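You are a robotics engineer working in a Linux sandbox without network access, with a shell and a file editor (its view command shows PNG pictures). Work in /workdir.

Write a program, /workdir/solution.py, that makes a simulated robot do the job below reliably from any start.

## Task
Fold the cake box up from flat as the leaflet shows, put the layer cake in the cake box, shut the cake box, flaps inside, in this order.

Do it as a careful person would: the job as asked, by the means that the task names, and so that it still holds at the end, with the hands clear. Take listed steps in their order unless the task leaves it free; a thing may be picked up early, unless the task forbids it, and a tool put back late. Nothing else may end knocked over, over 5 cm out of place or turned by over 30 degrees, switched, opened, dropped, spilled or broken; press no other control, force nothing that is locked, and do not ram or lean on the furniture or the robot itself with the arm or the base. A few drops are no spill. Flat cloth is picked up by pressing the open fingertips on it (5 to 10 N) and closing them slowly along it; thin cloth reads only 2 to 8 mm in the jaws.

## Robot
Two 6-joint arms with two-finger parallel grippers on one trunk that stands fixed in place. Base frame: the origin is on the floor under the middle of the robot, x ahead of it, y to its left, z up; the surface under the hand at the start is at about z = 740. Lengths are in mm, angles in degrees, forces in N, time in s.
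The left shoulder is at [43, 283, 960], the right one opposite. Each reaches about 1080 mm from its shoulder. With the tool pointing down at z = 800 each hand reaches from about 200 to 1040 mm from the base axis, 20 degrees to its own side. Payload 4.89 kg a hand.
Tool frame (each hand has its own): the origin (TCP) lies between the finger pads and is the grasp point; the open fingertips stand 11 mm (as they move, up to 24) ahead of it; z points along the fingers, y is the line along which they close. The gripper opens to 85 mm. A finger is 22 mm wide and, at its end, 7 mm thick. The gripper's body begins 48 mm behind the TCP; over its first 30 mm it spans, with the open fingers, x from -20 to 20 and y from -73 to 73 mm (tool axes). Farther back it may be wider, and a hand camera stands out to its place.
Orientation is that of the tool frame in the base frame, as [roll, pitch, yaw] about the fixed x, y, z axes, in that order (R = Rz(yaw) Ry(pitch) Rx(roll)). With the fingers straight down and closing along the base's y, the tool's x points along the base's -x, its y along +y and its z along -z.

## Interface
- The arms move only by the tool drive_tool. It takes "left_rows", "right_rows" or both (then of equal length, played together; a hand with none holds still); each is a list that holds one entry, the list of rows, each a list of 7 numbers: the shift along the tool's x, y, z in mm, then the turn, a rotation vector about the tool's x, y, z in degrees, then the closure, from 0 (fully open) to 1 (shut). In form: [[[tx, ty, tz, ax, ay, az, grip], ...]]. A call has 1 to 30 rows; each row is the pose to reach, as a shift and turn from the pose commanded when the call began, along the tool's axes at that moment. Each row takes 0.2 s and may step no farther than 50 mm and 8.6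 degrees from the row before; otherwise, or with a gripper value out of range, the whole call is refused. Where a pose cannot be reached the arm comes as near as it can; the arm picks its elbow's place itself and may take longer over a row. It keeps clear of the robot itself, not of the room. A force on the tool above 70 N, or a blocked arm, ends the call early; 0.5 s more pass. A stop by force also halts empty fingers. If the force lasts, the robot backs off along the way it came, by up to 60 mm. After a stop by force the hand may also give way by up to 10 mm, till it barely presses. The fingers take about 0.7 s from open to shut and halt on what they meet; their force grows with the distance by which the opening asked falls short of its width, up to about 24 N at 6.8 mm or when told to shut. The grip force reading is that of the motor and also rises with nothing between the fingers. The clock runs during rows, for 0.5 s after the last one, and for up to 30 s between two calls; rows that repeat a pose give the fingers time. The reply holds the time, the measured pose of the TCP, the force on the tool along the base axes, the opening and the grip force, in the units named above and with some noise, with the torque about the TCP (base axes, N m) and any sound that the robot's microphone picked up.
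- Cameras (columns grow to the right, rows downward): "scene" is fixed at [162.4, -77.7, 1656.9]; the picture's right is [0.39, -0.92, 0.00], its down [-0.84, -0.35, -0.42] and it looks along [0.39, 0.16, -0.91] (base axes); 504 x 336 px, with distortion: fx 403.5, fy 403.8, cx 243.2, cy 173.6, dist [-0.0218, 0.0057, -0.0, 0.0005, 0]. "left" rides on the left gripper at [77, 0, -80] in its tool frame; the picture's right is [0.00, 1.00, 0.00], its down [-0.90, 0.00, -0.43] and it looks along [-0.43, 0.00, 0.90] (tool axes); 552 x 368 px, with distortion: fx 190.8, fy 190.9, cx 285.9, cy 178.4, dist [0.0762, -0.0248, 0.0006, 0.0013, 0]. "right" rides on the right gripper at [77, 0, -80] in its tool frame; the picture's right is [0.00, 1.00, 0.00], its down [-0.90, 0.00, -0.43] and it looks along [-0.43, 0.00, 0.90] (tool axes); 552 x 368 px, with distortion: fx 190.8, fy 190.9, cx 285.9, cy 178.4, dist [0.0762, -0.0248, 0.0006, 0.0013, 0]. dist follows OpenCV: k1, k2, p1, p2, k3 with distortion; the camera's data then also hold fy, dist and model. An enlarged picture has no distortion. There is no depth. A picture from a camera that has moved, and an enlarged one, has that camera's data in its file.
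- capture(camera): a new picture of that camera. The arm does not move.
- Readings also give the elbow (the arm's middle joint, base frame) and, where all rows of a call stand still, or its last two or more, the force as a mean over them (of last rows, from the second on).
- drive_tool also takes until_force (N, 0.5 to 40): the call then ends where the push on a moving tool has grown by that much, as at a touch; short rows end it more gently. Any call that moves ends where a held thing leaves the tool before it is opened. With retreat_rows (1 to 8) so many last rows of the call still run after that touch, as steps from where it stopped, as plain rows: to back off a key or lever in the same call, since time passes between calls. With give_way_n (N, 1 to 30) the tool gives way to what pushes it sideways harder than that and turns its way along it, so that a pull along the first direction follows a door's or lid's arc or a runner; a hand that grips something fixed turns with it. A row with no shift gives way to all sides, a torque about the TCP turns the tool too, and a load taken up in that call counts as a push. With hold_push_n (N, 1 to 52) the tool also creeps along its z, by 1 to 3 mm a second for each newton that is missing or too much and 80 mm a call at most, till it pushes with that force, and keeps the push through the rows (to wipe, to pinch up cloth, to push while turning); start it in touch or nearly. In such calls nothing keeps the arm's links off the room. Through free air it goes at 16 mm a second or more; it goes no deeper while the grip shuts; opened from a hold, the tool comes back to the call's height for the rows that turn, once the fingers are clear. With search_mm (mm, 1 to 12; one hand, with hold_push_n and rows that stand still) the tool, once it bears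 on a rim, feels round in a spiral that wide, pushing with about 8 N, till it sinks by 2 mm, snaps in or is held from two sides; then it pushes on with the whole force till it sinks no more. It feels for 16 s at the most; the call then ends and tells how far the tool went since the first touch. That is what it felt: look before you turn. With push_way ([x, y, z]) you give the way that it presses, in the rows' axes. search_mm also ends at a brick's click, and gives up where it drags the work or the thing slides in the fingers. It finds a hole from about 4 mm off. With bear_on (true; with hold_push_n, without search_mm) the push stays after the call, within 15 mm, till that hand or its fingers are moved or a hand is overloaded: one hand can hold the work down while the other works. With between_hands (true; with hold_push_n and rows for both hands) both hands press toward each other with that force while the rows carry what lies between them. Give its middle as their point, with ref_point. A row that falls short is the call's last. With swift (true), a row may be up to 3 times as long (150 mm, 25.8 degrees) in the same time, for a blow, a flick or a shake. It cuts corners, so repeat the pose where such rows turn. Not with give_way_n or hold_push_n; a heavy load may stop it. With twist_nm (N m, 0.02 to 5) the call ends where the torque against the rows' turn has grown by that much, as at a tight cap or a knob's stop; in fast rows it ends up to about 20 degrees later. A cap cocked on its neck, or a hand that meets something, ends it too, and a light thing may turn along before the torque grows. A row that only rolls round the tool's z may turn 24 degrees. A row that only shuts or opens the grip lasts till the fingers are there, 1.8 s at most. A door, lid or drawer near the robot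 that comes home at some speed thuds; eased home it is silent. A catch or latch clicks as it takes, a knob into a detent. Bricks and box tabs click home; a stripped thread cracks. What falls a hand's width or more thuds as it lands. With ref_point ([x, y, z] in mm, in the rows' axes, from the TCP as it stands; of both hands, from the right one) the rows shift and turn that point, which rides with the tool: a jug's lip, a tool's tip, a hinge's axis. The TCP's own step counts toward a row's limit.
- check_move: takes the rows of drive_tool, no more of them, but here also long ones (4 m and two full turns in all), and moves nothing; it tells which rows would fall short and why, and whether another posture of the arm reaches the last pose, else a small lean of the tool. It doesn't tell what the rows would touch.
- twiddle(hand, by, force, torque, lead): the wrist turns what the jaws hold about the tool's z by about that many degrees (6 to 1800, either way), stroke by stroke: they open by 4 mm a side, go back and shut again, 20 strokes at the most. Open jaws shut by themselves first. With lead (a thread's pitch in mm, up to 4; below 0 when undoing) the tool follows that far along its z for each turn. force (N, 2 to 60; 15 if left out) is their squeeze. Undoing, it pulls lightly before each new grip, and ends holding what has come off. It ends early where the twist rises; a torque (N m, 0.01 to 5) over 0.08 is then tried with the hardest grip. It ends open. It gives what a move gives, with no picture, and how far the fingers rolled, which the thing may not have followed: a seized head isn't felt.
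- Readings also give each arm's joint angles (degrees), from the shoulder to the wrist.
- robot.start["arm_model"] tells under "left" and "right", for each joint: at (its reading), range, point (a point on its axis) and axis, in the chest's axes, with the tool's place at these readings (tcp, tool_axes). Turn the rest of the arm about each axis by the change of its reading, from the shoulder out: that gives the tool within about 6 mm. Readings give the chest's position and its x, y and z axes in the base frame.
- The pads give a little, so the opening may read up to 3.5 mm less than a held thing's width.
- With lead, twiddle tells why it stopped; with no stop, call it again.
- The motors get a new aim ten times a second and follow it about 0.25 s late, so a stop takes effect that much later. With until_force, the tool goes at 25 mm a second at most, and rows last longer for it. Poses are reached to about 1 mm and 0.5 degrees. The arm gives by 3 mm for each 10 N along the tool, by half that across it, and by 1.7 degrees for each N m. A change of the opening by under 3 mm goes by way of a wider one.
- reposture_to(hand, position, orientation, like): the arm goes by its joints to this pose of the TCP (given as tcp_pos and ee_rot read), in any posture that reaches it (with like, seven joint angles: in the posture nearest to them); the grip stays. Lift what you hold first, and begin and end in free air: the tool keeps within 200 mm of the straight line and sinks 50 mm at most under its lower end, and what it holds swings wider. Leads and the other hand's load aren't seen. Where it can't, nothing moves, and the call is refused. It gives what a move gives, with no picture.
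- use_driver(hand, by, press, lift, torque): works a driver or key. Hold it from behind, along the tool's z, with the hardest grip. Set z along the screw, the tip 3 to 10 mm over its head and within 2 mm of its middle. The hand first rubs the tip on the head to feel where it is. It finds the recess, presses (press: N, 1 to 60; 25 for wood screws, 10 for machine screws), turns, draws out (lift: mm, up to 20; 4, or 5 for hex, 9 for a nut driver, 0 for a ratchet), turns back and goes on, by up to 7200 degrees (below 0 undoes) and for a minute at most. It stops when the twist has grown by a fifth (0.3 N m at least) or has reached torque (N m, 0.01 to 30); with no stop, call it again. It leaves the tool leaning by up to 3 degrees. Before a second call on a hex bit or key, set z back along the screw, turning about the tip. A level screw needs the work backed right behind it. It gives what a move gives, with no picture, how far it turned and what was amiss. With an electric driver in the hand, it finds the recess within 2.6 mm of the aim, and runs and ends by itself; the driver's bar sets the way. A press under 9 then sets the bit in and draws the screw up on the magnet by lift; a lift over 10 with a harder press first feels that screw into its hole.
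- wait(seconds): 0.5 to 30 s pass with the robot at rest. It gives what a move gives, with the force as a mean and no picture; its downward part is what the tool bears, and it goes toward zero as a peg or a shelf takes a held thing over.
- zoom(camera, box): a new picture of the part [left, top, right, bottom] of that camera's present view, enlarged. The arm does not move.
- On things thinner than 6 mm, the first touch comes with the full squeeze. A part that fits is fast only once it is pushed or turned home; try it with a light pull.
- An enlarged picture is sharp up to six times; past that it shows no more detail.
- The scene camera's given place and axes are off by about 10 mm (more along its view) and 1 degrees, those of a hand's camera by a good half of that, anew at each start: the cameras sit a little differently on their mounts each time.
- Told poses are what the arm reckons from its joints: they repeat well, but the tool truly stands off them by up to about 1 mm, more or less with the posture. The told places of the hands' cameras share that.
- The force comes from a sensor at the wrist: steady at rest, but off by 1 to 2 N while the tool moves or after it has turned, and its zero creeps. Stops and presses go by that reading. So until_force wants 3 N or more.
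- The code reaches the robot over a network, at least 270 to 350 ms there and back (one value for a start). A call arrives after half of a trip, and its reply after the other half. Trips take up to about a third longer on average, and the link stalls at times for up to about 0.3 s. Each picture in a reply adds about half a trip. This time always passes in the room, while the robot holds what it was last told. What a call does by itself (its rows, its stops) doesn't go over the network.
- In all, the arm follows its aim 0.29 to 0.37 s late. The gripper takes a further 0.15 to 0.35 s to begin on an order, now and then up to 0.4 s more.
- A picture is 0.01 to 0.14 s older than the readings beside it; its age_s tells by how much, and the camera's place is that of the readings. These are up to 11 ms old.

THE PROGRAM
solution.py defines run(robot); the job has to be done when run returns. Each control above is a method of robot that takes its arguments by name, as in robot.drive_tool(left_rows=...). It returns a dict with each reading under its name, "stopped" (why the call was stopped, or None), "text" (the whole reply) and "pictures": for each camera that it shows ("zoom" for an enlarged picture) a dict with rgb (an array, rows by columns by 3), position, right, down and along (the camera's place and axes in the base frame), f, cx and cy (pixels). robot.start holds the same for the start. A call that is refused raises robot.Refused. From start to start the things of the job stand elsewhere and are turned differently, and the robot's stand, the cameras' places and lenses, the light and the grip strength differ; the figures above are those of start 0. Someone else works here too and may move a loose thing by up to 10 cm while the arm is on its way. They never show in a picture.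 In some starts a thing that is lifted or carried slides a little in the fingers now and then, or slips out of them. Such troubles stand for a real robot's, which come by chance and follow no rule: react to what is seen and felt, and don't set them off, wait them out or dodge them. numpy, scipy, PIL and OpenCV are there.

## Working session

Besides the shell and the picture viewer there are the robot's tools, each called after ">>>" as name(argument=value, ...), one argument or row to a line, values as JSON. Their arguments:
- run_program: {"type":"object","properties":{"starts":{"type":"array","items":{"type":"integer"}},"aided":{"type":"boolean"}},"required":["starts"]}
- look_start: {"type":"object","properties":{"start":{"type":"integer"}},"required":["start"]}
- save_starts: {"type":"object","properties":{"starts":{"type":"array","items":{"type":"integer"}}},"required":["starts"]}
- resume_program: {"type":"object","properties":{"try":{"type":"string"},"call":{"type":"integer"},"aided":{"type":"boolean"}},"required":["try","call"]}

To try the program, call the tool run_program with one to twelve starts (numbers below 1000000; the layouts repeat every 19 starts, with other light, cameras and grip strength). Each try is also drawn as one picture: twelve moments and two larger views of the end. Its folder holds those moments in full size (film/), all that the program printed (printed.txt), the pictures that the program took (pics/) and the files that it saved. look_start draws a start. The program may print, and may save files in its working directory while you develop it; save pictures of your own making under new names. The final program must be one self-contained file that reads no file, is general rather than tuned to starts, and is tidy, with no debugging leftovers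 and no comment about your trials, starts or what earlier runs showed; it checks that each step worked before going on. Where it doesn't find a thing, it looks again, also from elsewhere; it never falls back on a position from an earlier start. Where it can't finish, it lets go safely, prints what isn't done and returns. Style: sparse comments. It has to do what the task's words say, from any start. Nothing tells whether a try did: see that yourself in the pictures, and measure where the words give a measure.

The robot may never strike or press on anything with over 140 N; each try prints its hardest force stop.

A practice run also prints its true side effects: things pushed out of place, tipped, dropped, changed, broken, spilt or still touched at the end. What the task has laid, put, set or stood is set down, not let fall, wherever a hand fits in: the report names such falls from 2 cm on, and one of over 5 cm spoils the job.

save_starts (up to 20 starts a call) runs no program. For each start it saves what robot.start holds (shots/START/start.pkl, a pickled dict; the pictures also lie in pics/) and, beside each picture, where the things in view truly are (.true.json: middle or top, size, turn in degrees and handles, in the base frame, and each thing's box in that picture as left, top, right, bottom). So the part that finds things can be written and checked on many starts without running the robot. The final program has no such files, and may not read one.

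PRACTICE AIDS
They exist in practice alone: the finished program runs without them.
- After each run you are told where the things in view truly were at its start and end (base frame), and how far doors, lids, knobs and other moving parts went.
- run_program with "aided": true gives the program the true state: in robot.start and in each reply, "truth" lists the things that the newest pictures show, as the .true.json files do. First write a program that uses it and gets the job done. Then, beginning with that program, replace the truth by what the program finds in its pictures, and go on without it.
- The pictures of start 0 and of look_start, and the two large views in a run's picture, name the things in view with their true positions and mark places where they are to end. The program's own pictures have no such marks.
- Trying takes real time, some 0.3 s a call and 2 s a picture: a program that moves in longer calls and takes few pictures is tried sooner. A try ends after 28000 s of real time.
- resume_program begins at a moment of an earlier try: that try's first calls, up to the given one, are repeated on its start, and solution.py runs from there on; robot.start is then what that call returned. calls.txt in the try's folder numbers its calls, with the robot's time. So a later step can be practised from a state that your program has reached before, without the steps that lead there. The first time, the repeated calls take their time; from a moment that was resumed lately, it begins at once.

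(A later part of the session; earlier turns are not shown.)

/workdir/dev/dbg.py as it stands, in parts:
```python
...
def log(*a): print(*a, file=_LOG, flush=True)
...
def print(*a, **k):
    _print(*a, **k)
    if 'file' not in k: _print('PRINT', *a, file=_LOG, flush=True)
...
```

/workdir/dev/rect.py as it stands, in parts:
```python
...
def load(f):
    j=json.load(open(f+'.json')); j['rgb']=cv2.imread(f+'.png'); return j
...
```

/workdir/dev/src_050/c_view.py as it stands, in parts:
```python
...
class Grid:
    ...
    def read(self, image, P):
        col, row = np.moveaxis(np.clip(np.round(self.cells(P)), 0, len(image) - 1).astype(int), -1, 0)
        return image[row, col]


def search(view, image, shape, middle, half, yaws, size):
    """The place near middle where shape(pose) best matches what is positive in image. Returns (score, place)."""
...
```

```bash
cd /workdir; for s in 52 54 38; do echo == $s; sed -n '/^crease_lid/,$p' runs/052_start$s/log.txt | cut -c1-190; done
```

```text
== 52
crease_lid [] #216
    glance lr err[-0.9 -0.1 -0.1] d0.9 sh0.99 n323
    go r[3.5 -0.8 -2.0] err[-0.1 0.2 0.1] w+=44 w-=44 flap=74
    go r[0.4 0.6 0.3] err[-0.1 0.2 0.1] w+=44 w-=44 flap=74
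    go r[0.1 0.2 0.5] err[-0.1 0.2 0.1] back=-1 w+=44 w-=44 flap=80
    go r[0.3 0.1 0.4] err[-0.1 0.2 0.1] back=-1 w+=44 w-=44 flap=80
    go r[0.5 -0.1 0.5] err[-0.1 0.2 0.1] back=-1 w+=44 w-=44 flap=80
    go r[-0.0 -0.1 0.0] err[-0.1 0.2 0.1] w+=44 w-=44 flap=80
    go r[-1.0 3.6 0.1] err[-0.1 0.2 0.1] lid=0 w+=44 w-=44 flap=90
    go r[-1.1 6.0 0.2] err[-0.1 1.2 0.1] lid=0 w+=44 w-=44 flap=90
    catch off -0.8 d -3.4 z -0.2 f[-1.1 6.0 0.2]
    go r[0.1 0.8 1.3] err[-0.1 1.2 0.1] back=58 lid=42 w+=44 w-=44 flap=76
    go r[0.1 -0.0 1.0] err[-0.1 1.2 0.1] back=57 lid=81 w+=44 w-=44 flap=74
    go r[1.3 -0.1 2.1] err[-0.1 0.2 -0.9] back=52 lid=104 w+=28 w-=28 flap=74
    go r[0.3 -0.1 0.0] err[-0.1 0.2 -0.9] back=20 lid=42 w+=34 w-=34 flap=74
  look #238 t417 [451.9 78.8 91.8] err[-0.2 0.1 -0.2] sh0.99 w+=36/34 w-=35/34 flap=73/74 back=20/20 lid=42/42
crease_lid [] #238
    glance lr err[-0.4 -0.2 -0.2] d0.4 sh0.99 n196
    go r[3.8 -1.4 -2.0] err[-0.2 0.1 -0.2] back=20 lid=42 w+=34 w-=34 flap=74
    go r[-0.1 0.6 -0.1] err[-0.2 0.1 -0.2] back=20 lid=42 w+=34 w-=34 flap=74
    go r[-0.4 0.8 0.4] err[-0.2 0.1 -0.2] back=20 lid=42 w+=34 w-=34 flap=74
    go r[0.3 0.5 0.0] err[-0.2 0.1 -0.2] back=20 lid=42 w+=34 w-=34 flap=74
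    go r[0.0 0.4 0.0] err[-0.2 0.1 -0.2] back=20 lid=42 w+=34 w-=34 flap=74
    go r[0.4 0.1 -0.2] err[-0.2 0.1 -0.2] back=20 lid=42 w+=34 w-=34 flap=74
  look #254 t448 [451.5 79.1 91.9] err[0.1 0.5 -0.1] sh0.98 w+=36/34 w-=35/34 flap=73/74 back=21/20 lid=41/42
crease_lid [] #254
    glance lr err[-0.1 0.1 -0.1] d0.5 sh0.99 n196
    go r[4.1 -1.2 -2.1] err[0.1 0.5 -0.1] back=20 lid=42 w+=34 w-=34 flap=74
    go r[-0.2 0.5 -0.6] err[0.1 0.5 -0.1] back=20 lid=42 w+=34 w-=34 flap=74
    go r[0.1 0.6 -0.4] err[0.1 0.5 -0.1] back=24 lid=46 w+=34 w-=34 flap=74
    go r[-0.3 0.7 -0.1] err[0.1 0.5 -0.1] back=24 lid=46 w+=34 w-=34 flap=74
    go r[-0.1 0.4 0.1] err[0.1 0.5 -0.1] back=24 lid=46 w+=34 w-=34 flap=74
    go r[-0.1 -0.1 -0.5] err[0.1 0.5 -0.1] back=22 lid=45 w+=34 w-=34 flap=74
  look #270 t479 [451.3 79.5 92.0] err[0.5 0.7 0.0] sh0.99 w+=36/34 w-=34/34 flap=73/74 back=25/22 lid=42/45
tuck_lid [] #270
    glance lr err[-2.4 1.0 0.1] d3.0 sh0.96 n469
    guide [25.2 41.9 62.0 62.0 0.6 -36.6] l[1.3 0.5 1.8] r[3.4 -1.5 -1.1] err[0.5 0.7 0.0] back=22 lid=45 w+=34 w-=34 flap=74
    guide [44.3 55.7 68.0 62.0 0.6] l[-1.2 0.4 -0.4] r[0.0 0.7 -0.3] err[0.5 0.7 0.0] back=39 lid=63 w+=34 w-=36 flap=74
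    guide [44.3 55.7 68.0 41.0] l[1.5 0.4 -0.8] r[-2.0 0.1 0.1] err[0.5 0.7 0.0] back=36 lid=66 w+=97 w-=100 flap=74
    guide [52.0 95.0 47.5 41.0] l[0.9 0.6 2.1] r[-1.4 -0.1 -0.3] err[0.5 0.7 0.0] back=34 lid=108 w+=97 w-=101 flap=74
    guide [52.0 95.0 47.5 57.0] l[-0.6 0.7 -0.9] r[0.0 0.3 -0.4] err[-0.5 0.7 0.0] back=35 lid=108 w+=87 w-=87 flap=74
    guide [52.0 118.0 48.0 58.0] l[0.1 -0.0 0.6] r[-0.3 0.4 0.3] err[-0.5 0.7 0.0] back=36 lid=126 w+=87 w-=87 flap=74
    guide [52.0 118.0 48.0 58.0 1.0 -15.0] l[-0.5 0.0 0.2] r[-0.2 0.1 -0.6] err[-0.5 0.7 0.0] back=36 lid=126 w+=87 w-=87 flap=74
  look #284 t505 [451.3 80.5 91.6] err[0.5 0.7 -0.4] sh0.96 w+=88/87 w-=88/87 flap=73/74 back=36/36 lid=125/126
push_home [] #284
    glance lr err[0.8 -0.2 -0.4] d1.0 sh0.95 n408
    go right tip[-2.9 59.9 32.4] l[-0.9 -1.1 0.5] r[-0.2 1.6 0.1] err[-0.4 3.8 -0.4] back=86 lid=94 w+=87 w-=87 flap=86
    go right tip[-3.3 58.5 32.3] l[-1.2 -1.3 0.8] r[1.1 2.6 0.0] err[0.7 4.7 -1.4] back=87 lid=93 w+=87 w-=87 flap=87
    go right tip[-3.2 57.3 32.5] l[-0.7 -1.5 0.2] r[-0.8 2.4 -0.1] err[-0.3 4.8 -1.4] back=89 lid=92 w+=87 w-=87 flap=89
    go right tip[-2.7 56.2 32.4] l[-0.7 -2.6 0.3] r[0.4 3.8 0.2] err[-0.4 4.8 -0.4] back=90 lid=90 w+=87 w-=87 flap=90
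    go right tip[-3.0 54.9 32.7] l[-0.9 -4.9 -0.2] r[-0.4 5.8 0.8] err[-0.2 5.8 -1.4] back=90 lid=90 w+=87 w-=87 flap=90
    go right tip[-2.9 54.6 32.7] l[-0.9 -5.6 -0.2] r[-0.5 6.5 1.1] err[-0.2 6.8 -1.4] back=90 lid=90 w+=87 w-=87 flap=90
    go right tip[-3.0 78.6 32.2] l[-1.3 -0.9 0.5] r[0.1 -0.0 -0.4] err[0.6 2.7 -1.4] back=88 lid=91 w+=87 w-=87 flap=88
    go left tip[-3.8 -27.8 52.8] l[-2.5 0.5 0.4] r[0.2 -0.5 -0.3] err[0.6 2.7 -1.4] back=86 lid=93 w+=87 w-=87 flap=86
  look #300 t535 [454.1 80.6 92.6] err[0.6 -0.2 -0.4] sh0.97 w+=88/87 w-=88/87 flap=86/84 back=82/83 lid=99/94
PRINT The box is folded up and shut, with the cake in it.
end #301 t538 s+=89 s-=89 e+=90 e-=90 front=89 ridge=87 inner=92 back=83 lid=94 w+=87 w-=87 flap=84
== 54
crease_lid [] #236
    glance lr err[-0.3 -0.8 -0.4] d0.4 sh0.97 n302
    go r[-1.1 0.8 1.2] err[-0.1 -0.4 -0.4] w+=44 w-=44 flap=74
    go r[-0.1 0.4 0.1] err[-0.1 -0.4 -0.4] w+=44 w-=44 flap=79
    go r[0.1 0.3 0.8] err[-0.1 -0.4 -0.4] w+=44 w-=44 flap=83
    go r[0.1 -1.8 2.4] err[-0.1 -0.4 -0.4] w+=44 w-=44 flap=83
    go r[0.6 6.6 3.5] err[-0.1 -0.4 -0.4] w+=44 w-=44 flap=90
    catch off 0.7 d -2.2 z -0.8 f[0.6 6.6 3.5]
    go r[-0.3 0.1 1.1] err[-0.1 -0.4 -0.4] back=58 lid=45 w+=44 w-=44 flap=74
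    go r[0.6 -0.1 0.6] err[-0.1 -0.4 -0.4] back=75 lid=68 w+=44 w-=44 flap=74
    go r[0.6 -0.6 1.5] err[-0.1 -0.4 -0.4] back=76 lid=85 w+=22 w-=22 flap=68
    go r[0.2 -0.9 -0.4] err[-0.1 -0.4 -0.4] back=34 lid=42 w+=34 w-=34 flap=69
  look #255 t428 [488.5 86.0 112.5] err[-0.2 -0.5 -0.5] sh0.98 w+=37/34 w-=35/34 flap=74/69 back=37/34 lid=38/42
tuck_lid [] #255
    glance lr err[-0.1 0.5 -0.0] d0.9 sh0.88 n535
    guide [37.2 38.3 62.0 62.0 0.6 -32.5] l[1.2 0.0 0.5] r[-0.3 0.2 0.9] err[-0.2 -0.5 -0.5] back=34 lid=42 w+=34 w-=34 flap=69
    guide [51.4 48.6 68.0 62.0 0.6] l[-0.4 0.3 0.2] r[-0.1 0.2 -0.2] err[-0.2 -0.5 -0.5] back=52 lid=49 w+=36 w-=35 flap=69
    guide [51.4 48.6 68.0 41.0] l[1.1 0.2 0.0] r[-2.6 -0.3 -0.1] err[-0.2 -0.5 -0.5] back=50 lid=52 w+=98 w-=101 flap=69
    guide [52.0 95.0 47.5 41.0] l[0.1 -0.3 1.0] r[-0.8 -0.7 1.1] err[-0.2 -0.5 -0.5] back=44 lid=100 w+=99 w-=102 flap=69
    guide [52.0 95.0 47.5 57.0] l[-0.8 -0.2 0.1] r[-0.4 0.4 0.4] err[0.7 -0.9 -0.5] back=46 lid=99 w+=87 w-=87 flap=69
    guide [52.0 118.0 48.0 58.0] l[-0.9 -0.1 0.0] r[-0.7 -0.3 1.0] err[0.7 -0.9 -0.5] back=50 lid=119 w+=87 w-=87 flap=69
    guide [52.0 118.0 48.0 58.0 1.0 -15.0] l[-0.7 -0.6 -0.5] r[-0.0 -0.5 -0.3] err[0.7 -0.9 -0.5] back=50 lid=117 w+=87 w-=87 flap=69
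  look #269 t453 [488.3 85.2 113.1] err[0.1 -0.3 0.1] sh0.95 w+=88/87 w-=88/87 flap=74/69 back=49/50 lid=116/117
push_home [] #269
    glance lr err[-1.1 -1.8 0.3] d1.9 sh0.99 n342
    go right tip[-3.3 59.9 32.4] l[-0.2 -1.5 -0.8] r[0.1 1.7 0.2] err[0.4 2.8 -0.9] back=88 lid=92 w+=87 w-=87 flap=88
    go right tip[-3.3 58.7 32.5] l[-0.0 -1.8 -0.6] r[-0.2 2.5 -0.5] err[0.4 2.8 -0.9] back=89 lid=91 w+=87 w-=87 flap=89
    go right tip[-3.2 57.4 32.6] l[0.3 -2.1 -0.7] r[-0.3 2.9 0.9] err[0.4 2.8 -0.9] back=91 lid=89 w+=87 w-=87 flap=92
    go right tip[-2.9 56.8 32.1] l[0.6 -3.4 -1.3] r[-0.8 4.5 1.7] err[-0.1 4.2 -0.9] back=91 lid=89 w+=87 w-=87 flap=92
    go right tip[-3.1 55.7 32.0] l[0.5 -5.2 -1.7] r[0.8 6.4 1.5] err[0.3 5.1 -0.9] back=91 lid=89 w+=87 w-=87 flap=92
    go right tip[-2.9 55.1 32.1] l[0.9 -6.4 -1.6] r[-1.1 7.5 1.7] err[0.3 5.1 -0.9] back=91 lid=89 w+=87 w-=87 flap=92
    go right tip[-2.7 78.9 32.3] l[0.3 -0.8 -0.8] r[0.6 -0.4 -0.3] err[0.4 2.8 -0.9] back=90 lid=90 w+=87 w-=87 flap=91
    go left tip[-4.1 -27.1 52.6] l[-0.4 0.1 -0.8] r[0.1 -0.2 -0.1] err[0.4 2.8 -0.9] back=87 lid=91 w+=87 w-=87 flap=88
  look #285 t483 [490.8 85.9 113.9] err[0.0 0.3 -0.1] sh0.97 w+=88/87 w-=88/87 flap=86/85 back=82/83 lid=99/93
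PRINT The box is folded up and shut, with the cake in it.
end #286 t486 s+=89 s-=89 e+=90 e-=90 front=89 ridge=88 inner=91 back=83 lid=93 w+=87 w-=87 flap=85
== 38
crease_lid [] #214
    glance lr err[-0.9 0.1 0.2] d0.6 sh0.97 n289
    go r[1.4 -3.5 -0.5] err[-0.9 0.7 0.2] w+=43 w-=43 flap=74
    go r[-0.1 0.5 -0.5] err[-0.9 0.7 0.2] w+=43 w-=43 flap=75
    go r[0.7 0.4 2.0] err[-0.9 0.7 0.2] back=-1 w+=43 w-=43 flap=81
    go r[0.3 6.3 3.6] err[-0.9 0.7 0.2] back=-1 w+=43 w-=43 flap=90
    catch off -0.3 d -2.2 z -0.3 f[0.3 6.3 3.6]
    go r[0.0 0.5 1.2] err[-0.9 0.7 0.2] back=53 lid=46 w+=43 w-=43 flap=76
    go r[0.1 0.7 0.1] err[-0.9 0.7 0.2] back=19 lid=31 w+=43 w-=43 flap=74
    go r[0.1 0.4 -0.1] err[-0.9 0.7 -0.8] back=19 lid=31 w+=43 w-=43 flap=74
    go r[0.2 -0.6 0.0] err[-0.9 0.7 -0.8] back=19 lid=31 w+=43 w-=43 flap=74
  look #232 t397 [504.2 135.4 105.6] err[-0.4 1.0 -0.4] sh0.99 ridge=92/86 inner=87/93 w+=46/43 w-=45/43 flap=75/74 back=21/19 lid=28/31
crease_lid [] #232
    glance lr err[0.3 -0.6 -0.3] d1.7 sh0.96 n187
    go r[1.5 -3.4 -0.3] err[-0.4 1.0 -0.4] back=19 lid=31 w+=43 w-=43 flap=74
    go r[-0.1 0.1 -1.0] err[-0.4 1.0 -0.4] back=19 lid=31 w+=43 w-=43 flap=74
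    go r[0.1 -0.4 -0.6] err[-0.4 1.0 -0.4] back=21 lid=32 w+=43 w-=43 flap=74
    go r[0.0 0.0 -0.3] err[-0.4 1.0 -0.4] back=21 lid=32 w+=43 w-=43 flap=74
    go r[0.1 0.1 -0.2] err[-1.3 1.3 -0.4] back=21 lid=32 w+=43 w-=43 flap=74
    go r[0.1 -0.4 -0.3] err[-1.3 1.3 -0.4] back=21 lid=32 w+=43 w-=43 flap=74
  look #248 t429 [504.4 135.8 105.7] err[-1.0 0.9 -0.3] sh0.99 ridge=92/86 inner=87/93 w+=45/43 w-=44/43 flap=75/74 back=23/21 lid=30/32
tuck_lid [] #248
    glance lr err[-0.7 1.6 0.0] d0.7 sh0.94 n476
    guide [22.8 30.5 62.0 62.0 0.6 -42.9] l[-4.2 0.7 5.6] r[1.6 -3.2 -0.7] err[-1.0 0.9 -0.3] back=21 lid=32 w+=43 w-=43 flap=74
    guide [49.9 50.1 68.0 62.0 0.6] l[-0.3 0.8 -0.8] r[-0.8 1.2 -0.4] err[-0.8 1.9 -0.3] back=47 lid=53 w+=43 w-=43 flap=74
    guide [49.9 50.1 68.0 41.0] l[2.0 0.3 -0.9] r[-3.1 0.3 0.6] err[-0.8 1.9 0.7] back=43 lid=59 w+=101 w-=98 flap=74
    guide [52.0 95.0 47.5 41.0] l[1.0 1.0 -0.3] r[-2.9 0.3 0.8] err[-0.5 2.8 -0.3] back=34 lid=108 w+=100 w-=98 flap=74
    guide [52.0 95.0 47.5 57.0] l[-0.1 0.2 -0.6] r[0.1 -0.0 -0.2] err[-0.5 2.8 -0.3] back=34 lid=108 w+=87 w-=87 flap=74
    guide [52.0 118.0 48.0 58.0] l[0.1 0.3 1.3] r[-1.0 0.1 2.2] err[-0.5 2.8 -0.3] back=35 lid=126 w+=87 w-=87 flap=74
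    guide [52.0 118.0 48.0 58.0 1.0 -15.0] l[0.0 0.5 -1.2] r[-0.4 0.2 -0.6] err[-0.5 2.8 -0.3] back=31 lid=124 w+=87 w-=87 flap=74
  look #262 t456 [505.8 136.0 105.5] err[-0.7 1.4 -0.5] sh0.96 ridge=92/86 inner=87/93 w+=88/87 w-=88/87 flap=76/74 back=32/31 lid=123/124
tuck_lid [] #262
    glance lr err[-0.5 1.3 -0.3] d0.2 sh0.92 n576
    guide [32.0 123.3 62.0 62.0 0.6 -25.0] l[-4.8 0.3 4.6] r[1.8 -2.4 -0.6] err[-0.7 1.4 -0.5] back=31 lid=124 w+=87 w-=87 flap=74
    guide [32.0 123.3 68.0 62.0 0.6] l[0.1 0.7 0.2] r[-0.4 0.5 -0.4] err[-0.7 1.4 -0.5] back=31 lid=124 w+=87 w-=87 flap=74
    guide [32.0 123.3 68.0 41.0] l[13.6 2.2 2.1] r[-13.5 0.5 -0.2] err[-0.1 3.3 -0.5] back=31 lid=124 w+=89 w-=89 flap=74
    guide [52.0 95.0 47.5 41.0] l[14.3 0.3 -1.8] r[-14.2 0.1 -1.8] err[0.4 -9.3 -0.5] back=31 lid=124 w+=89 w-=89 flap=74
    guide [52.0 95.0 47.5 57.0] l[0.3 1.1 -0.3] r[0.5 0.1 -0.3] err[-1.0 -6.8 -0.5] back=31 lid=124 w+=89 w-=89 flap=74
    guide [52.0 118.0 48.0 58.0] l[0.2 -0.3 1.7] r[-0.5 0.0 1.6] err[-1.0 -6.8 -0.5] back=39 lid=126 w+=88 w-=88 flap=74
    guide [52.0 118.0 48.0 58.0 1.0 -15.0] l[0.8 0.6 -0.5] r[-0.4 0.6 -0.3] err[-1.0 -6.8 -0.5] back=40 lid=126 w+=88 w-=88 flap=74
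  look #276 t479 [498.2 133.8 106.0] err[-1.0 1.1 -0.0] sh0.94 ridge=92/86 inner=87/93 w+=88/88 w-=88/88 flap=76/74 back=40/40 lid=125/126
push_home [] #276
    glance lr err[-1.2 0.4 -0.1] d0.7 sh0.95 n355
    go right tip[-3.3 60.3 32.0] l[-0.7 -1.4 0.9] r[-0.4 2.6 -0.7] err[-0.1 4.0 -1.0] back=85 lid=95 w+=88 w-=88 flap=84
    go right tip[-3.1 58.3 32.0] l[-0.3 -1.3 1.1] r[-1.5 2.8 -0.2] err[-0.1 4.0 -1.0] back=88 lid=93 w+=88 w-=88 flap=86
    go right tip[-3.2 57.4 32.2] l[-0.6 -1.3 0.9] r[-0.0 3.1 0.4] err[-0.1 4.0 -1.0] back=89 lid=92 w+=88 w-=88 flap=88
    go right tip[-3.4 56.1 32.1] l[-0.4 -2.8 0.7] r[-1.1 4.8 0.4] err[-0.7 5.3 -1.0] back=90 lid=92 w+=88 w-=88 flap=89
    go right tip[-2.8 55.2 32.1] l[-0.6 -4.2 0.6] r[-1.1 6.4 0.0] err[-0.4 6.2 -1.0] back=90 lid=92 w+=88 w-=88 flap=89
    go right tip[-3.2 54.4 32.4] l[-0.6 -5.4 0.2] r[-0.8 7.5 0.8] err[-0.1 7.2 -1.0] back=90 lid=92 w+=88 w-=88 flap=89
    go right tip[-3.0 79.0 31.6] l[-0.9 0.8 1.3] r[-0.4 -0.2 0.0] err[-0.4 3.1 -1.0] back=90 lid=92 w+=88 w-=88 flap=88
    go left tip[-3.9 -27.6 52.2] l[-1.3 1.1 0.9] r[-0.4 0.1 -0.2] err[-0.4 3.1 -1.0] back=89 lid=92 w+=88 w-=88 flap=88
  look #292 t510 [500.4 134.0 106.9] err[-0.7 0.9 -0.1] sh0.85 ridge=92/86 inner=87/94 w+=88/88 w-=88/88 flap=86/88 back=89/89 lid=92/92
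PRINT The box is folded up and shut, with the cake in it.
end #293 t513 s+=92 s-=92 e+=90 e-=90 front=89 ridge=86 inner=94 back=89 lid=92 w+=88 w-=88 flap=88
```

```bash
cd /workdir; for s in 48 55 49; do echo == $s; sed -n '/^raise_front/,/^crease_wing/p' runs/052_start$s/log.txt | cut -c1-200 | grep -v 'go right' | head -24; done
```

```text
== 48
raise_front [] #98
    glance lr err[1.1 0.4 -0.1] d1.2 sh0.98 n324
    catch off -0.1 d -3.3 z -0.9 f[-0.4 -8.4 0.5]
  look #115 t196 [495.2 70.9 90.2] err[0.9 -0.2 0.2] sh0.98 s-=71/69 e-=72/71 s+=69/69 e+=75/72 ridge=6/3 inner=69/73 front=40/38
lock_front [] #115
    glance lr err[0.8 0.3 0.0] d0.5 sh0.97 n195
    squared err[0.9 -0.2 0.2] s+=81 s-=81 e+=72 e-=71 front=30 ridge=3 inner=73
    glance lr err[1.7 0.6 0.2] d1.1 sh0.94 n448
    go left w54.3/54.1 g0 l[0.7 1.4 0.1] r[-2.1 5.3 25.5] err[0.9 -0.2 0.2] s+=80 s-=81 e+=72 e-=71 front=30 ridge=3 inner=73
    go left w26.4/26.0 g2 l[-0.1 -6.6 7.7] r[-2.4 3.8 24.4] err[0.9 -0.2 0.2] s+=81 s-=81 e+=89 e-=89 front=56 ridge=5 inner=102
    go left w30.8/26.9 g9 l[0.3 -9.6 13.4] r[-2.9 4.1 24.7] err[0.9 -0.2 0.2] s+=82 s-=82 e+=96 e-=97 front=92 ridge=9 inner=88
    go left w22.8/5.5 g18 l[0.9 7.0 25.7] r[-2.9 2.4 24.7] err[0.9 -0.2 0.2] s+=87 s-=87 e+=89 e-=89 front=89 ridge=45 inner=114
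PRINT locking the front wall: the inner wall jammed on the ears
  look #137 t233 [495.5 71.2 90.2] err[1.2 -1.5 0.2] sh0.88 s-=84/80 e-=80/79 s+=81/80 e+=80/79 ridge=6/20 inner=79/79 front=51/49
lock_front [] #137
    glance lr err[1.3 -0.9 0.1] d0.6 sh0.97 n196
    squared err[-0.8 -1.5 0.2] s+=80 s-=80 e+=78 e-=78 front=46 ridge=20 inner=79
    glance lr err[0.8 -0.3 0.1] d2.0 sh0.94 n390
    go left w54.9/54.1 g0 l[0.8 1.3 0.3] r[-1.3 3.3 25.8] err[-0.8 -1.5 0.2] s+=80 s-=80 e+=78 e-=78 front=46 ridge=20 inner=79
    go left w26.8/26.0 g1 l[0.3 -4.3 6.1] r[-1.2 2.8 25.3] err[-0.8 -1.5 0.2] s+=81 s-=81 e+=82 e-=82 front=57 ridge=22 inner=84
    go left w26.8/26.9 g1 l[0.6 -1.9 1.0] r[-1.0 2.9 25.2] err[-0.8 -1.5 0.2] s+=84 s-=84 e+=89 e-=89 front=86 ridge=23 inner=90
    go left w6.0/5.5 g4 l[0.6 3.0 4.1] r[-1.0 1.9 25.4] err[-0.8 -1.5 0.2] s+=88 s-=88 e+=90 e-=90 front=91 ridge=54 inner=125
    go left w6.0/0.0 g32 l[-0.3 2.8 -0.1] r[-0.8 2.0 25.4] err[-0.8 -1.5 0.2] s+=88 s-=88 e+=90 e-=90 front=91 ridge=52 inner=127
    go left w10.4/9.0 g2 l[-0.6 2.2 -1.1] r[-0.8 1.8 25.4] err[-0.8 -1.5 0.2] s+=88 s-=88 e+=90 e-=90 front=90 ridge=43 inner=128
== 55
raise_front [] #95
    glance lr err[0.1 2.0 -0.1] d1.7 sh0.91 n363
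    catch off 1.9 d -2.2 z 0.8 f[-1.3 -8.5 3.7]
  look #111 t191 [447.6 79.6 108.1] err[1.0 1.2 0.1] sh0.98 s+=76/75 e+=78/75 s-=76/75 e-=77/75 ridge=6/3 inner=78/78 front=32/33
lock_front [] #111
    glance lr err[1.0 0.9 0.0] d0.3 sh0.97 n272
    squared err[-0.2 0.5 0.1] s+=81 s-=82 e+=75 e-=75 front=25 ridge=3 inner=78
    glance lr err[0.4 1.8 0.3] d1.4 sh0.94 n539
    go left w54.4/54.1 g0 l[0.9 -0.9 1.5] r[0.4 4.9 23.9] err[-0.2 0.5 0.1] s+=81 s-=82 e+=75 e-=75 front=26 ridge=3 inner=79
    go left w26.8/26.0 g3 l[0.3 -7.4 10.1] r[-0.7 4.1 23.8] err[-0.2 0.5 0.1] s+=83 s-=83 e+=89 e-=89 front=56 ridge=6 inner=104
    go left w30.0/26.9 g6 l[1.7 -9.1 15.1] r[-0.8 4.8 24.9] err[-0.2 0.5 0.1] s+=83 s-=83 e+=104 e-=105 front=92 ridge=10 inner=86
      #128 stop: stopped in row 10 (left hand): the force on the tool changed by as much as was asked; the commanded pose now l
    go left w22.4/5.5 g32 l[-2.1 5.8 7.0] r[-0.2 5.0 26.1] err[-0.2 0.5 0.1] s+=86 s-=86 e+=90 e-=90 front=90 ridge=15 inner=125
PRINT locking the front wall: the inner wall jammed on the ears
  look #133 t227 [432.8 75.1 109.3] err[1.1 -0.2 0.3] sh0.87 s+=83/81 e+=85/80 s-=85/81 e-=80/80 ridge=6/6 inner=79/78 front=49/49
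lock_front [] #133
    glance lr err[1.3 -0.3 0.2] d0.2 sh0.99 n273
    squared err[0.2 0.1 0.3] s+=81 s-=81 e+=79 e-=79 front=46 ridge=6 inner=78
    glance lr err[0.1 1.6 0.1] d1.5 sh0.95 n472
    go left w53.6/54.1 g0 l[0.3 -0.7 1.8] r[-0.1 3.0 26.0] err[0.2 0.1 0.3] s+=81 s-=81 e+=79 e-=79 front=46 ridge=6 inner=78
    go left w26.4/26.0 g0 l[-1.8 0.2 0.4] r[-0.5 2.6 26.0] err[0.2 0.1 0.3] s+=82 s-=82 e+=95 e-=95 front=69 ridge=7 inner=97
    go left w26.8/26.9 g1 l[1.7 -1.1 1.2] r[-0.5 2.3 25.6] err[0.2 0.1 0.3] s+=85 s-=85 e+=90 e-=90 front=90 ridge=8 inner=100
    go left w7.2/5.5 g8 l[1.0 1.6 2.7] r[-0.2 2.1 25.5] err[0.2 0.1 0.3] s+=88 s-=88 e+=90 e-=90 front=91 ridge=50 inner=126
    go left w6.0/0.0 g45 l[-0.8 0.3 3.9] r[-0.3 2.3 26.3] err[0.2 0.1 0.3] s+=88 s-=88 e+=90 e-=90 front=91 ridge=53 inner=126
== 49
raise_front [] #96
    glance lr err[-0.3 1.8 0.4] d0.7 sh0.82 n355
    catch off 1.4 d -3.0 z 1.5 f[-1.0 -8.2 2.0]
  look #113 t198 [435.1 15.2 112.3] err[-0.4 1.1 -0.7] sh0.97 s+=74/74 e+=76/74 s-=74/73 e-=79/76 ridge=6/2 inner=77/78 front=34/34
lock_front [] #113
    glance lr err[-0.4 0.8 -0.5] d0.3 sh0.96 n256
    squared err[-0.4 1.1 -0.7] s+=81 s-=81 e+=74 e-=76 front=29 ridge=2 inner=78
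    glance lr err[-0.6 1.2 -0.3] d0.2 sh0.94 n524
    go left w54.8/54.1 g0 l[1.2 0.5 -0.5] r[0.6 2.9 26.0] err[-0.4 1.1 -0.7] s+=80 s-=81 e+=74 e-=76 front=29 ridge=2 inner=78
    go left w24.0/26.0 g2 l[0.6 -5.0 7.8] r[0.1 2.4 25.7] err[-0.4 1.1 -0.7] s+=81 s-=81 e+=85 e-=85 front=67 ridge=4 inner=97
    go left w27.6/26.9 g2 l[-0.6 -1.3 1.9] r[-0.0 2.6 25.9] err[-0.4 1.1 -0.7] s+=84 s-=84 e+=90 e-=90 front=89 ridge=4 inner=104
    go left w10.8/5.5 g24 l[-0.5 1.7 10.4] r[0.7 2.5 25.6] err[-0.4 1.1 -0.7] s+=87 s-=87 e+=90 e-=90 front=90 ridge=42 inner=123
    go left w6.5/0.0 g5 l[-1.1 -2.5 6.2] r[1.0 2.1 25.4] err[-0.4 1.1 -0.7] s+=88 s-=88 e+=90 e-=90 front=91 ridge=53 inner=125
    go left w12.4/9.0 g2 l[-2.2 0.6 2.7] r[1.1 1.7 25.0] err[-0.4 1.1 -0.7] s+=88 s-=88 e+=90 e-=90 front=90 ridge=44 inner=122
    go left w6.0/6.0 g20 l[-2.9 -4.0 0.8] r[0.9 2.1 25.8] err[-0.4 1.1 -0.7] s+=88 s-=88 e+=90 e-=90 front=91 ridge=52 inner=127
    go left w30.4/30.0 g0 l[-2.1 -0.1 1.3] r[0.1 -0.9 -0.4] err[-0.7 5.6 0.3] s+=88 s-=88 e+=89 e-=89 front=87 ridge=48 inner=94
  look #144 t254 [437.5 19.5 113.2] err[0.7 0.3 0.2] sh0.96 s+=79/85 e+=80/84 s-=91/85 e-=80/84 ridge=6/38 inner=82/74 front=58/53
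lock_front [] #144
    glance lr err[-0.0 0.2 -0.1] d0.7 sh1.00 n290
    squared err[-0.2 0.6 0.2] s+=85 s-=85 e+=84 e-=84 front=51 ridge=38 inner=74
    glance lr err[-0.9 2.4 0.1] d1.9 sh0.94 n565
    go left w54.0/54.1 g0 l[0.8 0.8 0.0] r[1.1 4.4 24.1] err[-0.2 0.6 0.2] s+=85 s-=85 e+=84 e-=84 front=51 ridge=38 inner=74
    go left w26.4/26.0 g0 l[0.4 -1.3 0.7] r[0.3 4.0 24.3] err[-0.2 0.6 0.2] s+=85 s-=85 e+=86 e-=86 front=65 ridge=37 inner=71
    go left w26.8/26.9 g0 l[1.0 -2.5 1.7] r[0.4 4.2 24.4] err[-0.2 0.6 0.2] s+=84 s-=84 e+=91 e-=91 front=89 ridge=37 inner=74
```

```bash
cd /workdir; cat > dev/t9.py <<'E'
import re,glob,sys
for f in sorted(sum([glob.glob(f'runs/{r}_start*/log.txt') for r in sys.argv[1:]],[])):
    t=open(f).read()
    if 'push_home' not in t: print(f,'no push_home'); continue
    c=t[t.index('crease_lid'):t.index('tuck_lid')]
    catch=re.findall(r'catch off.*f\[(.*)\]',c)
    bl=re.findall(r'go r.*back=(-?\d+) lid=(\d+)',c)
    bl=[b for b in bl if int(b[0])>5]
    g=re.findall(r'guide.*back=(\d+) lid=(\d+) w\+=(\d+) w-=(\d+) flap=(\d+)',t)
    end=re.search(r'end #.*',t).group(0)
    print(f[5:-8],catch[:1],' '.join('/'.join(b) for b in bl[:4]),'| tuck',g[-2],'maxw',max(int(x[2]) for x in g),'|',re.sub(r'e\+.*back','back',end)[14:])
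E
python3 dev/t9.py 050 052; python3 - <<'E'
import json
d=json.load(open('/workdir/shots/0/pics/000_scene.true.json')) if __import__('os').path.exists('/workdir/shots/0/pics/000_scene.true.json') else None
print(json.dumps(d)[:1800])
E
```

```text
050_start1 ['-0.5 8.9 3.1'] 58/45 74/68 75/86 32/43 | tuck ('50', '119', '87', '87', '65') maxw 95 | s+=90 s-=89 back=86 lid=94 w+=87 w-=87 flap=86
runs/050_start13/log.txt no push_home
050_start18 ['-0.4 9.3 3.9'] 71/28 92/47 92/68 49/33 | tuck ('61', '111', '87', '87', '64') maxw 100 | s+=89 s-=89 back=88 lid=91 w+=87 w-=87 flap=89
050_start4 ['0.3 8.9 4.0'] 60/43 76/67 76/85 33/42 | tuck ('47', '120', '87', '87', '65') maxw 97 | s+=89 s-=89 back=85 lid=94 w+=87 w-=87 flap=85
050_start5 ['-4.2 8.5 3.6'] 70/30 92/47 92/68 49/33 | tuck ('60', '112', '87', '87', '63') maxw 97 | s+=89 s-=89 back=90 lid=90 w+=87 w-=87 flap=90
050_start6 ['-1.8 6.7 3.0'] 60/42 74/69 75/87 33/43 | tuck ('47', '120', '87', '87', '66') maxw 96 | s+=89 s-=89 back=84 lid=95 w+=87 w-=87 flap=84
050_start7 ['-1.1 8.0 3.3'] 70/28 92/46 92/68 50/33 | tuck ('60', '112', '87', '87', '64') maxw 94 | s+=90 s-=89 back=89 lid=90 w+=87 w-=87 flap=90
050_start8 ['-1.1 8.2 4.2'] 69/30 92/47 92/68 50/33 | tuck ('60', '113', '87', '87', '65') maxw 96 | s+=90 s-=90 back=89 lid=92 w+=87 w-=87 flap=88
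052_start38 ['0.3 6.3 3.6'] 53/46 19/31 19/31 19/31 | tuck ('39', '126', '88', '88', '74') maxw 101 | s+=92 s-=92 back=89 lid=92 w+=88 w-=88 flap=88
052_start40 ['-1.8 7.8 1.6'] 62/40 76/67 76/85 35/42 | tuck ('50', '118', '87', '87', '70') maxw 96 | s+=89 s-=89 back=88 lid=92 w+=87 w-=87 flap=88
052_start41 ['-0.1 8.2 3.7'] 61/41 76/67 76/85 36/42 | tuck ('51', '118', '87', '87', '70') maxw 100 | s+=89 s-=89 back=88 lid=92 w+=87 w-=87 flap=88
runs/052_start47/log.txt no push_home
052_start48 ['-3.6 9.6 0.5'] 64/38 78/65 78/83 37/41 | tuck ('52', '118', '87', '87', '71') maxw 95 | s+=89 s-=89 back=89 lid=90 w+=87 w-=87 flap=90
052_start49 ['-2.0 7.1 3.5'] 58/44 75/68 75/86 33/43 | tuck ('49', '118', '87', '87', '69') maxw 97 | s+=89 s-=89 back=88 lid=92 w+=87 w-=87 flap=88
052_start50 ['-0.6 7.0 1.8'] 75/20 92/46 92/68 49/33 | tuck ('58', '114', '87', '87', '74') maxw 99 | s+=89 s-=89 back=91 lid=89 w+=87 w-=87 flap=92
runs/052_start51/log.txt no push_home
052_start52 ['-1.1 6.0 0.2'] 58/42 57/81 52/104 20/42 | tuck ('36', '126', '87', '87', '74') maxw 97 | s+=89 s-=89 back=83 lid=94 w+=87 w-=87 flap=84
052_start54 ['0.6 6.6 3.5'] 58/45 75/68 76/85 34/42 | tuck ('50', '119', '87', '87', '69') maxw 99 | s+=89 s-=89 back=83 lid=93 w+=87 w-=87 flap=85
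052_start55 ['0.8 8.9 4.7'] 56/47 72/70 72/88 31/44 | tuck ('46', '121', '87', '87', '73') maxw 96 | s+=89 s-=89 back=88 lid=92 w+=87 w-=87 flap=88
{"time_s": 0.0, "things": [{"name": "cake box", "centre": [437.0, 150.0, 741.0], "size": [182.0, 99.0, 2.0], "yaw": -40.0, "tilt": 0, "foot_top_z": [740.0, 742.0], "box": [148, 172, 235, 239]}, {"name": "layer cake", "centre": [497.0, -134.0, 767.0], "size": [140.0, 52.0, 30.0], "yaw": -42.0, "tilt": 0, "foot_top_z": [752.0, 782.0], "box": [281, 197, 346, 245]}, {"name": "cake box inside", "top": [437.0, 151.0, 742.0], "size": [156.0, 66.0], "yaw": -40.0}, {"name": "cake board", "centre": [497.0, -134.0, 746.0], "size": [200.0, 130.0, 12.0], "yaw": -46.0, "tilt": 0, "foot_top_z": [740.0, 752.0], "box": [263, 185, 362, 265]}, {"name": "cake box lid", "centre": [525.0, 256.0, 741.0], "moves": "turns", "axis": [0.76, -0.64, 0.0], "pivot": [496.0, 220.0, 741.0], "now": 0.0, "shut_open": [90.0, 0.0], "box": [130, 131, 208, 188]}, {"name": "cake box back wall", "centre": [482.0, 204.0, 741.0], "moves": "turns", "axis": [0.76, -0.64, 0.0], "pivot": [469.0, 188.0, 741.0], "now": 0.0, "shut_open": [90.0, 0.0], "box": [142, 158, 216, 203]}, {"name": "cake box lid flap", "centre": [566.0, 304.0, 741.0], "handles": [[572.0, 311.0, 741.0]], "moves": "turns", "axis": [0.76, -0.64, 0.0], "pivot": [555.0, 291.0, 741.0], "now": 0.0, "shut_open": [90.0, 0.0], "box": [131, 124, 191, 158]}, {"name": "cake box right lid wing", "centre": [606.0, 192.0, 741.0], "handles": [[621.0, 192.0, 741.0]], "moves": "turns", "axis": [-0.64, -0.76, 0.0], "pivot": [593.0, 200.0, 741.0], "now": 0.0, "shut_open": [90.0, 0.0], "box": [193, 131, 213, 157]}, {"name": "cake box left lid wing", "centre": [449.0, 324.0, 741.0], "handles": [[446.0, 339.0, 741.0]], "moves":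 "turns", "axis": [0.64, 0.76, 0.0], "pivot": [459.0, 312.0, 741.0], "now": 0.0, "shut_open": [90.0, 0.0], "box": [119, 161, 142, 188]}, {"name"
```

```bash
cd /workdir; for f in t3 t6 t7 t8 fake; do echo "== $f"; cat dev/$f.py | cut -c1-220 | head -40; done; ls runs | tail -30
```

```text
== t3
exec(open('/workdir/dev/off.py').read())
np.set_printoptions(precision=0)
ims=[]
for s in [int(a) for a in sys.argv[1:]] or (19,20,21,22,23,24,25,26,27,28,32,34):
    d=pickle.load(open(f'/workdir/runs/043_start{s}/data.pkl','rb'))
    T={k['name']:k for v in d['views'] for k in v['truth']}
    tp=lambda n:np.array([*T[n]['centre'][:2],T[n]['yaw']],float)
    V=[View(v['pic'],v['hand'],np.zeros(6)) for v in d['views']]
    f=Fit(V,tp('cake box')+[4,-3,2],{},calibrate=True)
    t=time.time()
    room=Room(V,f.place,tp('cake board'))
    goal,lack=room.work_place(f.place,[WALL_STAGE,LID_STAGE]); l1=lack
    if lack>0: goal,lack=room.work_place(f.place,[WALL_STAGE])
    ff=room.first_folds(f.place,goal)[0]; ang={('side',ff[1]):85}; p=f.place; path=[]; txt=''
    for i in range(4):
        sl=room.slides(p,goal,ang,[ff[1]])[0]
        if not len(sl[4]): break
        path+=list(sl[4]); p=planar(path[-1]); txt+=f' {sl[0]:.0f}{sl[2][0]}'
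        if np.abs(wrap(p-goal)).max()<2: break
    g2=room.work_place(goal,[LID_STAGE]) if l1>0 else ''
    print(s,'goal',goal,f'{l1:.0f} {lack:.0f} fold {ff[0]:.0f}',ff[1:],'slide',txt,f"minclr {room.card_room(np.array(path[3:]),outline(ang)).min():.0f} {time.time()-t:.1f}s",g2)
    im=np.zeros(room.from_low.shape+(3,),'u1'); im[room.over_table>0]=(90,130,170); im[room.from_tall<0]=255; im[room.from_low<0]=(0,200,200)
    for B,col in [(b,(90,90,90)) for b in path[::3]]+[(on_table(*f.place),(0,0,255)),(on_table(*goal),(0,255,0))]:
        m=room.grid.fill(card_shape(B,ang)); cv2.drawContours(im,cv2.findContours(m,0,1)[0],-1,col)
    cv2.polylines(im,[np.int32(room.grid.cells((np.array(path)@wall_grip(ff[1],1))[:,:2,3]))],False,(255,0,0))
    im=np.ascontiguousarray(im.transpose(1,0,2)[::-1,::-1][50:310,20:320]); cv2.putText(im,str(s),(3,18),0,.6,(255,255,0),2); ims.append(im)
sheet(ims,4)
== t6
exec(open('/workdir/dev/off.py').read())
f=sys.argv[1]
room=room_of(f); S=shots(f)
import glob
st=pickle.load(open(sorted(glob.glob(f'/workdir/runs/{f}/state_*.pkl'),key=lambda p:int(p.split('_')[-1][:-4]))[0],'rb'))
place=st['place']
goal,lack=room.work_place(place,[WALL_STAGE]); print(place,goal,lack)
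ff=room.first_folds(place,goal)
for k in (1,-1):
    print([ (round(p[0]),)+p[1:] for p in ff if p[1]==k][:4], room.slides(place, goal, {('side', k): 85}, [k])[0][:4])
    B=on_table(*place)
    for y in (-33,-22,0,22,33):
        for hand in HANDS:
            finger, hold = end_finger(k, 91, y), holder(-k, 55, y, 56, 0)(0)[0]
            poses = [(hand, B @ finger(50, 0)), (hand, B @ finger(-35, 12)), (OTHER[hand], B @ hold)]
            print(k,y,hand,[(round(float(strain(h,T))),round(float(room.hand_room(T)))) for h,T in poses])
im=np.zeros(room.from_low.shape+(3,),'u1'); im[room.over_table>0]=(90,130,170); im[room.from_tall<0]=255; im[room.from_low<0]=(0,200,200)
for B,col in [(on_table(*place),(0,0,255)),(on_table(*goal),(0,255,0))]:
    m=room.grid.fill(card_shape(B,{})); cv2.drawContours(im,cv2.findContours(m,0,1)[0],-1,col)
im=np.ascontiguousarray(im.transpose(1,0,2)[::-1,::-1][40:300,40:300])
sc=[s for s in S.values() if s['camera']=='right'][1]
a=cv2.resize(np.ascontiguousarray(sc['pic']['rgb'][:,:,::-1]),(780,520))
cv2.imwrite('/workdir/pics/m.png',np.hstack([cv2.resize(im,None,fx=2,fy=2,interpolation=0),a]))
== t7
exec(open('/workdir/dev/off.py').read())
ims=[]
for st in (0,1,4,7,9,13,15,18):
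    S=shots(f'049_start{st}')
    ns=[n for n in sorted(S) if S[n]['doing']=='finding the things'][-6:]
    seats=pickle.load(open(sorted(glob.glob(f'/workdir/runs/049_start{st}/state_*.pkl'),key=lambda p:int(p.split('_')[-1][:-4]))[0],'rb'))['seats']
    V=[view(S[n],seats[S[n]['camera']]) for n in ns]
    T=S[ns[-1]]['things']; tp=lambda n:np.array([*T[n]['centre'][:2],T[n]['yaw']],float)
    score, place, v = max(((*search_cake(v, (600, 0), 500, BOARD[2]), v) for v in V), key=first)
    cake=fit_cake(v, place, BOARD[2] + CAKE[2])[0]
    sc,b=search_board(v,cake)
    e=err(b,tp('cake board')); e[2]=wrap(2*e[2])/2
    print(st,f'{sc:.2f}',e,T['cake board'].get('size'),T['layer cake'].get('size'))
== t8
import sys, glob, re, pickle
exec(''.join(open(f).read() for f in sorted(glob.glob('/workdir/src/[a-f]*.py'))))
spots = {'fold_side [1': (147, 0), 'fold_side [-1': (-147, 0), 'hook_inner': (15, -152), 'raise_front': (15, -112), 'crease_wing [1': (137, 150), 'crease_wing [-1': (-137, 150), 'crease_flap': (-30, 232), 'crease_lid': (
rows = []
for d in sorted(glob.glob('/workdir/runs/0[45][0-29]_start*')):
    try: room = pickle.load(open(d + '/room.pkl', 'rb'))
    except Exception: continue
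    g = Grid((650, 50), 700, 4); place = spot = None
    for l in open(d + '/log.txt'):
        m = re.match(r'(?:survey|  look) #\d+ t\d+ \[(.*?)\]', l)
        if m: place = [float(x) for x in m.group(1).split()]
        for k, v in spots.items():
            if l.startswith(k): spot, name = v, k
        if 'catch off' in l or 'catch FAILED' in l:
            P = apply(on_table(*place), [*spot, 0])
            rows.append((float(g.read(room['over_table'], P)), d[14:], name, P[:2].round(), 'STOP' if 'limit' in l else 'miss' if 'FAILED' in l else ' '.join(l.split()[1:])))
rows.sort(key=lambda r: r[0])
seen = set()
for r in rows:
    key = (r[1], r[2], r[4][:4])
    if (r[0] < 62 or r[4] in ('STOP', 'miss')) and key not in seen: print(f'{r[0]:.0f}', *r[1:]); seen.add(key)
print(len(rows))
== fake
"""An ideal robot that shows whatever the job expects: only for catching slips in the code."""
import os, sys, pickle, time
os.makedirs('/tmp/fake', exist_ok=True); os.chdir('/tmp/fake')
exec(open('/workdir/solution.py').read())
d = pickle.load(open(f'/workdir/runs/043_start{sys.argv[1]}/data.pkl', 'rb'))
T0 = {k['name']: k for v in d['views'] for k in v['truth']}
tp = lambda n: np.array([*T0[n]['centre'][:2], T0[n]['yaw']], float)
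JOB = []
class Fake:
    class Refused(Exception): pass
    def __init__(s):
        s.start = d['start']; s.T = {h: pose(Rotation.from_euler('xyz', s.start[h + '_ee_rot'], degrees=True).as_matrix(), s.start[h + '_tcp_pos']) for h in HANDS}
        s.w = dict.fromkeys(HANDS, 85); s.t = 0; s.cake = tp('layer cake'); s.z = 12
    def reply(s):
        r = dict(stopped=None, text='click' * bool(JOB != [] and JOB[0].doing.startswith('lock') and s.T['right'][2, 3] < 790 and s.w['right'] < 1), time_s=s.t)
        for h in HANDS: r.update({h + "_gripper_force": 0, h + "_tcp_pos": s.T[h][:3, 3], h + '_ee_rot': Rotation.from_matrix(s.T[h][:3, :3]).as_euler('xyz', degrees=True), h + '_force': np.zeros(3), h + '_grip_width': s
        return r
    def check_move(s, **k): return dict(text='')
    def drive_tool(s, **k):
        for h in HANDS:
            if h + '_rows' in k:
                rows = np.array(k[h + '_rows'][0]); n = len(rows); assert n <= 30
                P = [np.eye(4)] + [pose(turn(r[3:6], 1), r[:3]) for r in rows]
                for A, B in zip(P, P[1:]): assert np.linalg.norm((A - B)[:3, 3]) <= 50 and np.linalg.norm(rotvec(A, B)) <= 8.6
                s.T[h] = s.T[h] @ P[-1]; s.w[h] = 85 * (1 - rows[-1, 6])
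                worst = max(strain(h, s.T[h] @ np.linalg.inv(P[-1]) @ Q) for Q in P)
                if worst > 0: log(f'      strain {h} {worst:.0f}')
                if h == 'right' and abs(s.w[h] - 49) < .1: s.w[h], s.cake, s.z = 52, planar(s.T[h]), max(1, s.T[h][2, 3] - TABLE - 4 - tips(52))
        s.t += n * .2 + .85
        return s.reply()
    def capture(s, camera):
        pic = dict(d['start']['pictures'][camera]); T = s.T.get(camera); s.t += .5
        if T is not None:
            pic.update(position=apply(T, [77, 0, -80]), right=T[:3, :3] @ [0, 1, 0], down=T[:3, :3] @ [-.903, 0, -.4297], along=T[:3, :3] @ [-.4297, 0, .903])
        im = np.zeros(pic['rgb'].shape, np.float32) + (170, 125, 85); pic['rgb'] = np.uint8(im); v = View(pic, camera, np.zeros(6)); j = JOB[0]
        place = j.place if j.angles else tp('cake box')
        for shape, col in ((block(on_table(*tp('cake board')), 200, 130, 0, 12), (205, 175, 115)), (card_shape(on_table(*place), j.angles), (170, 55, 50)), (block(on_table(*s.cake), 140, 52, s.z, s.z + 30), (140, 85, 40)
            m = v.cover(shape)[..., None]; im = im * (1 - m) + m * np.array(col)
        pic['rgb'] = np.uint8(im)
        return dict(pictures={camera: pic}, text='')
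049_start15
049_start18
049_start4
049_start7
049_start9
050_start1
050_start13
050_start18
050_start4
050_start5
050_start6
050_start7
050_start8
051_start13
052_start38
052_start40
052_start41
052_start47
052_start48
052_start49
052_start50
052_start51
052_start52
052_start54
052_start55
053_start47
054_start47
055_start47
056_start47
057_start47
```

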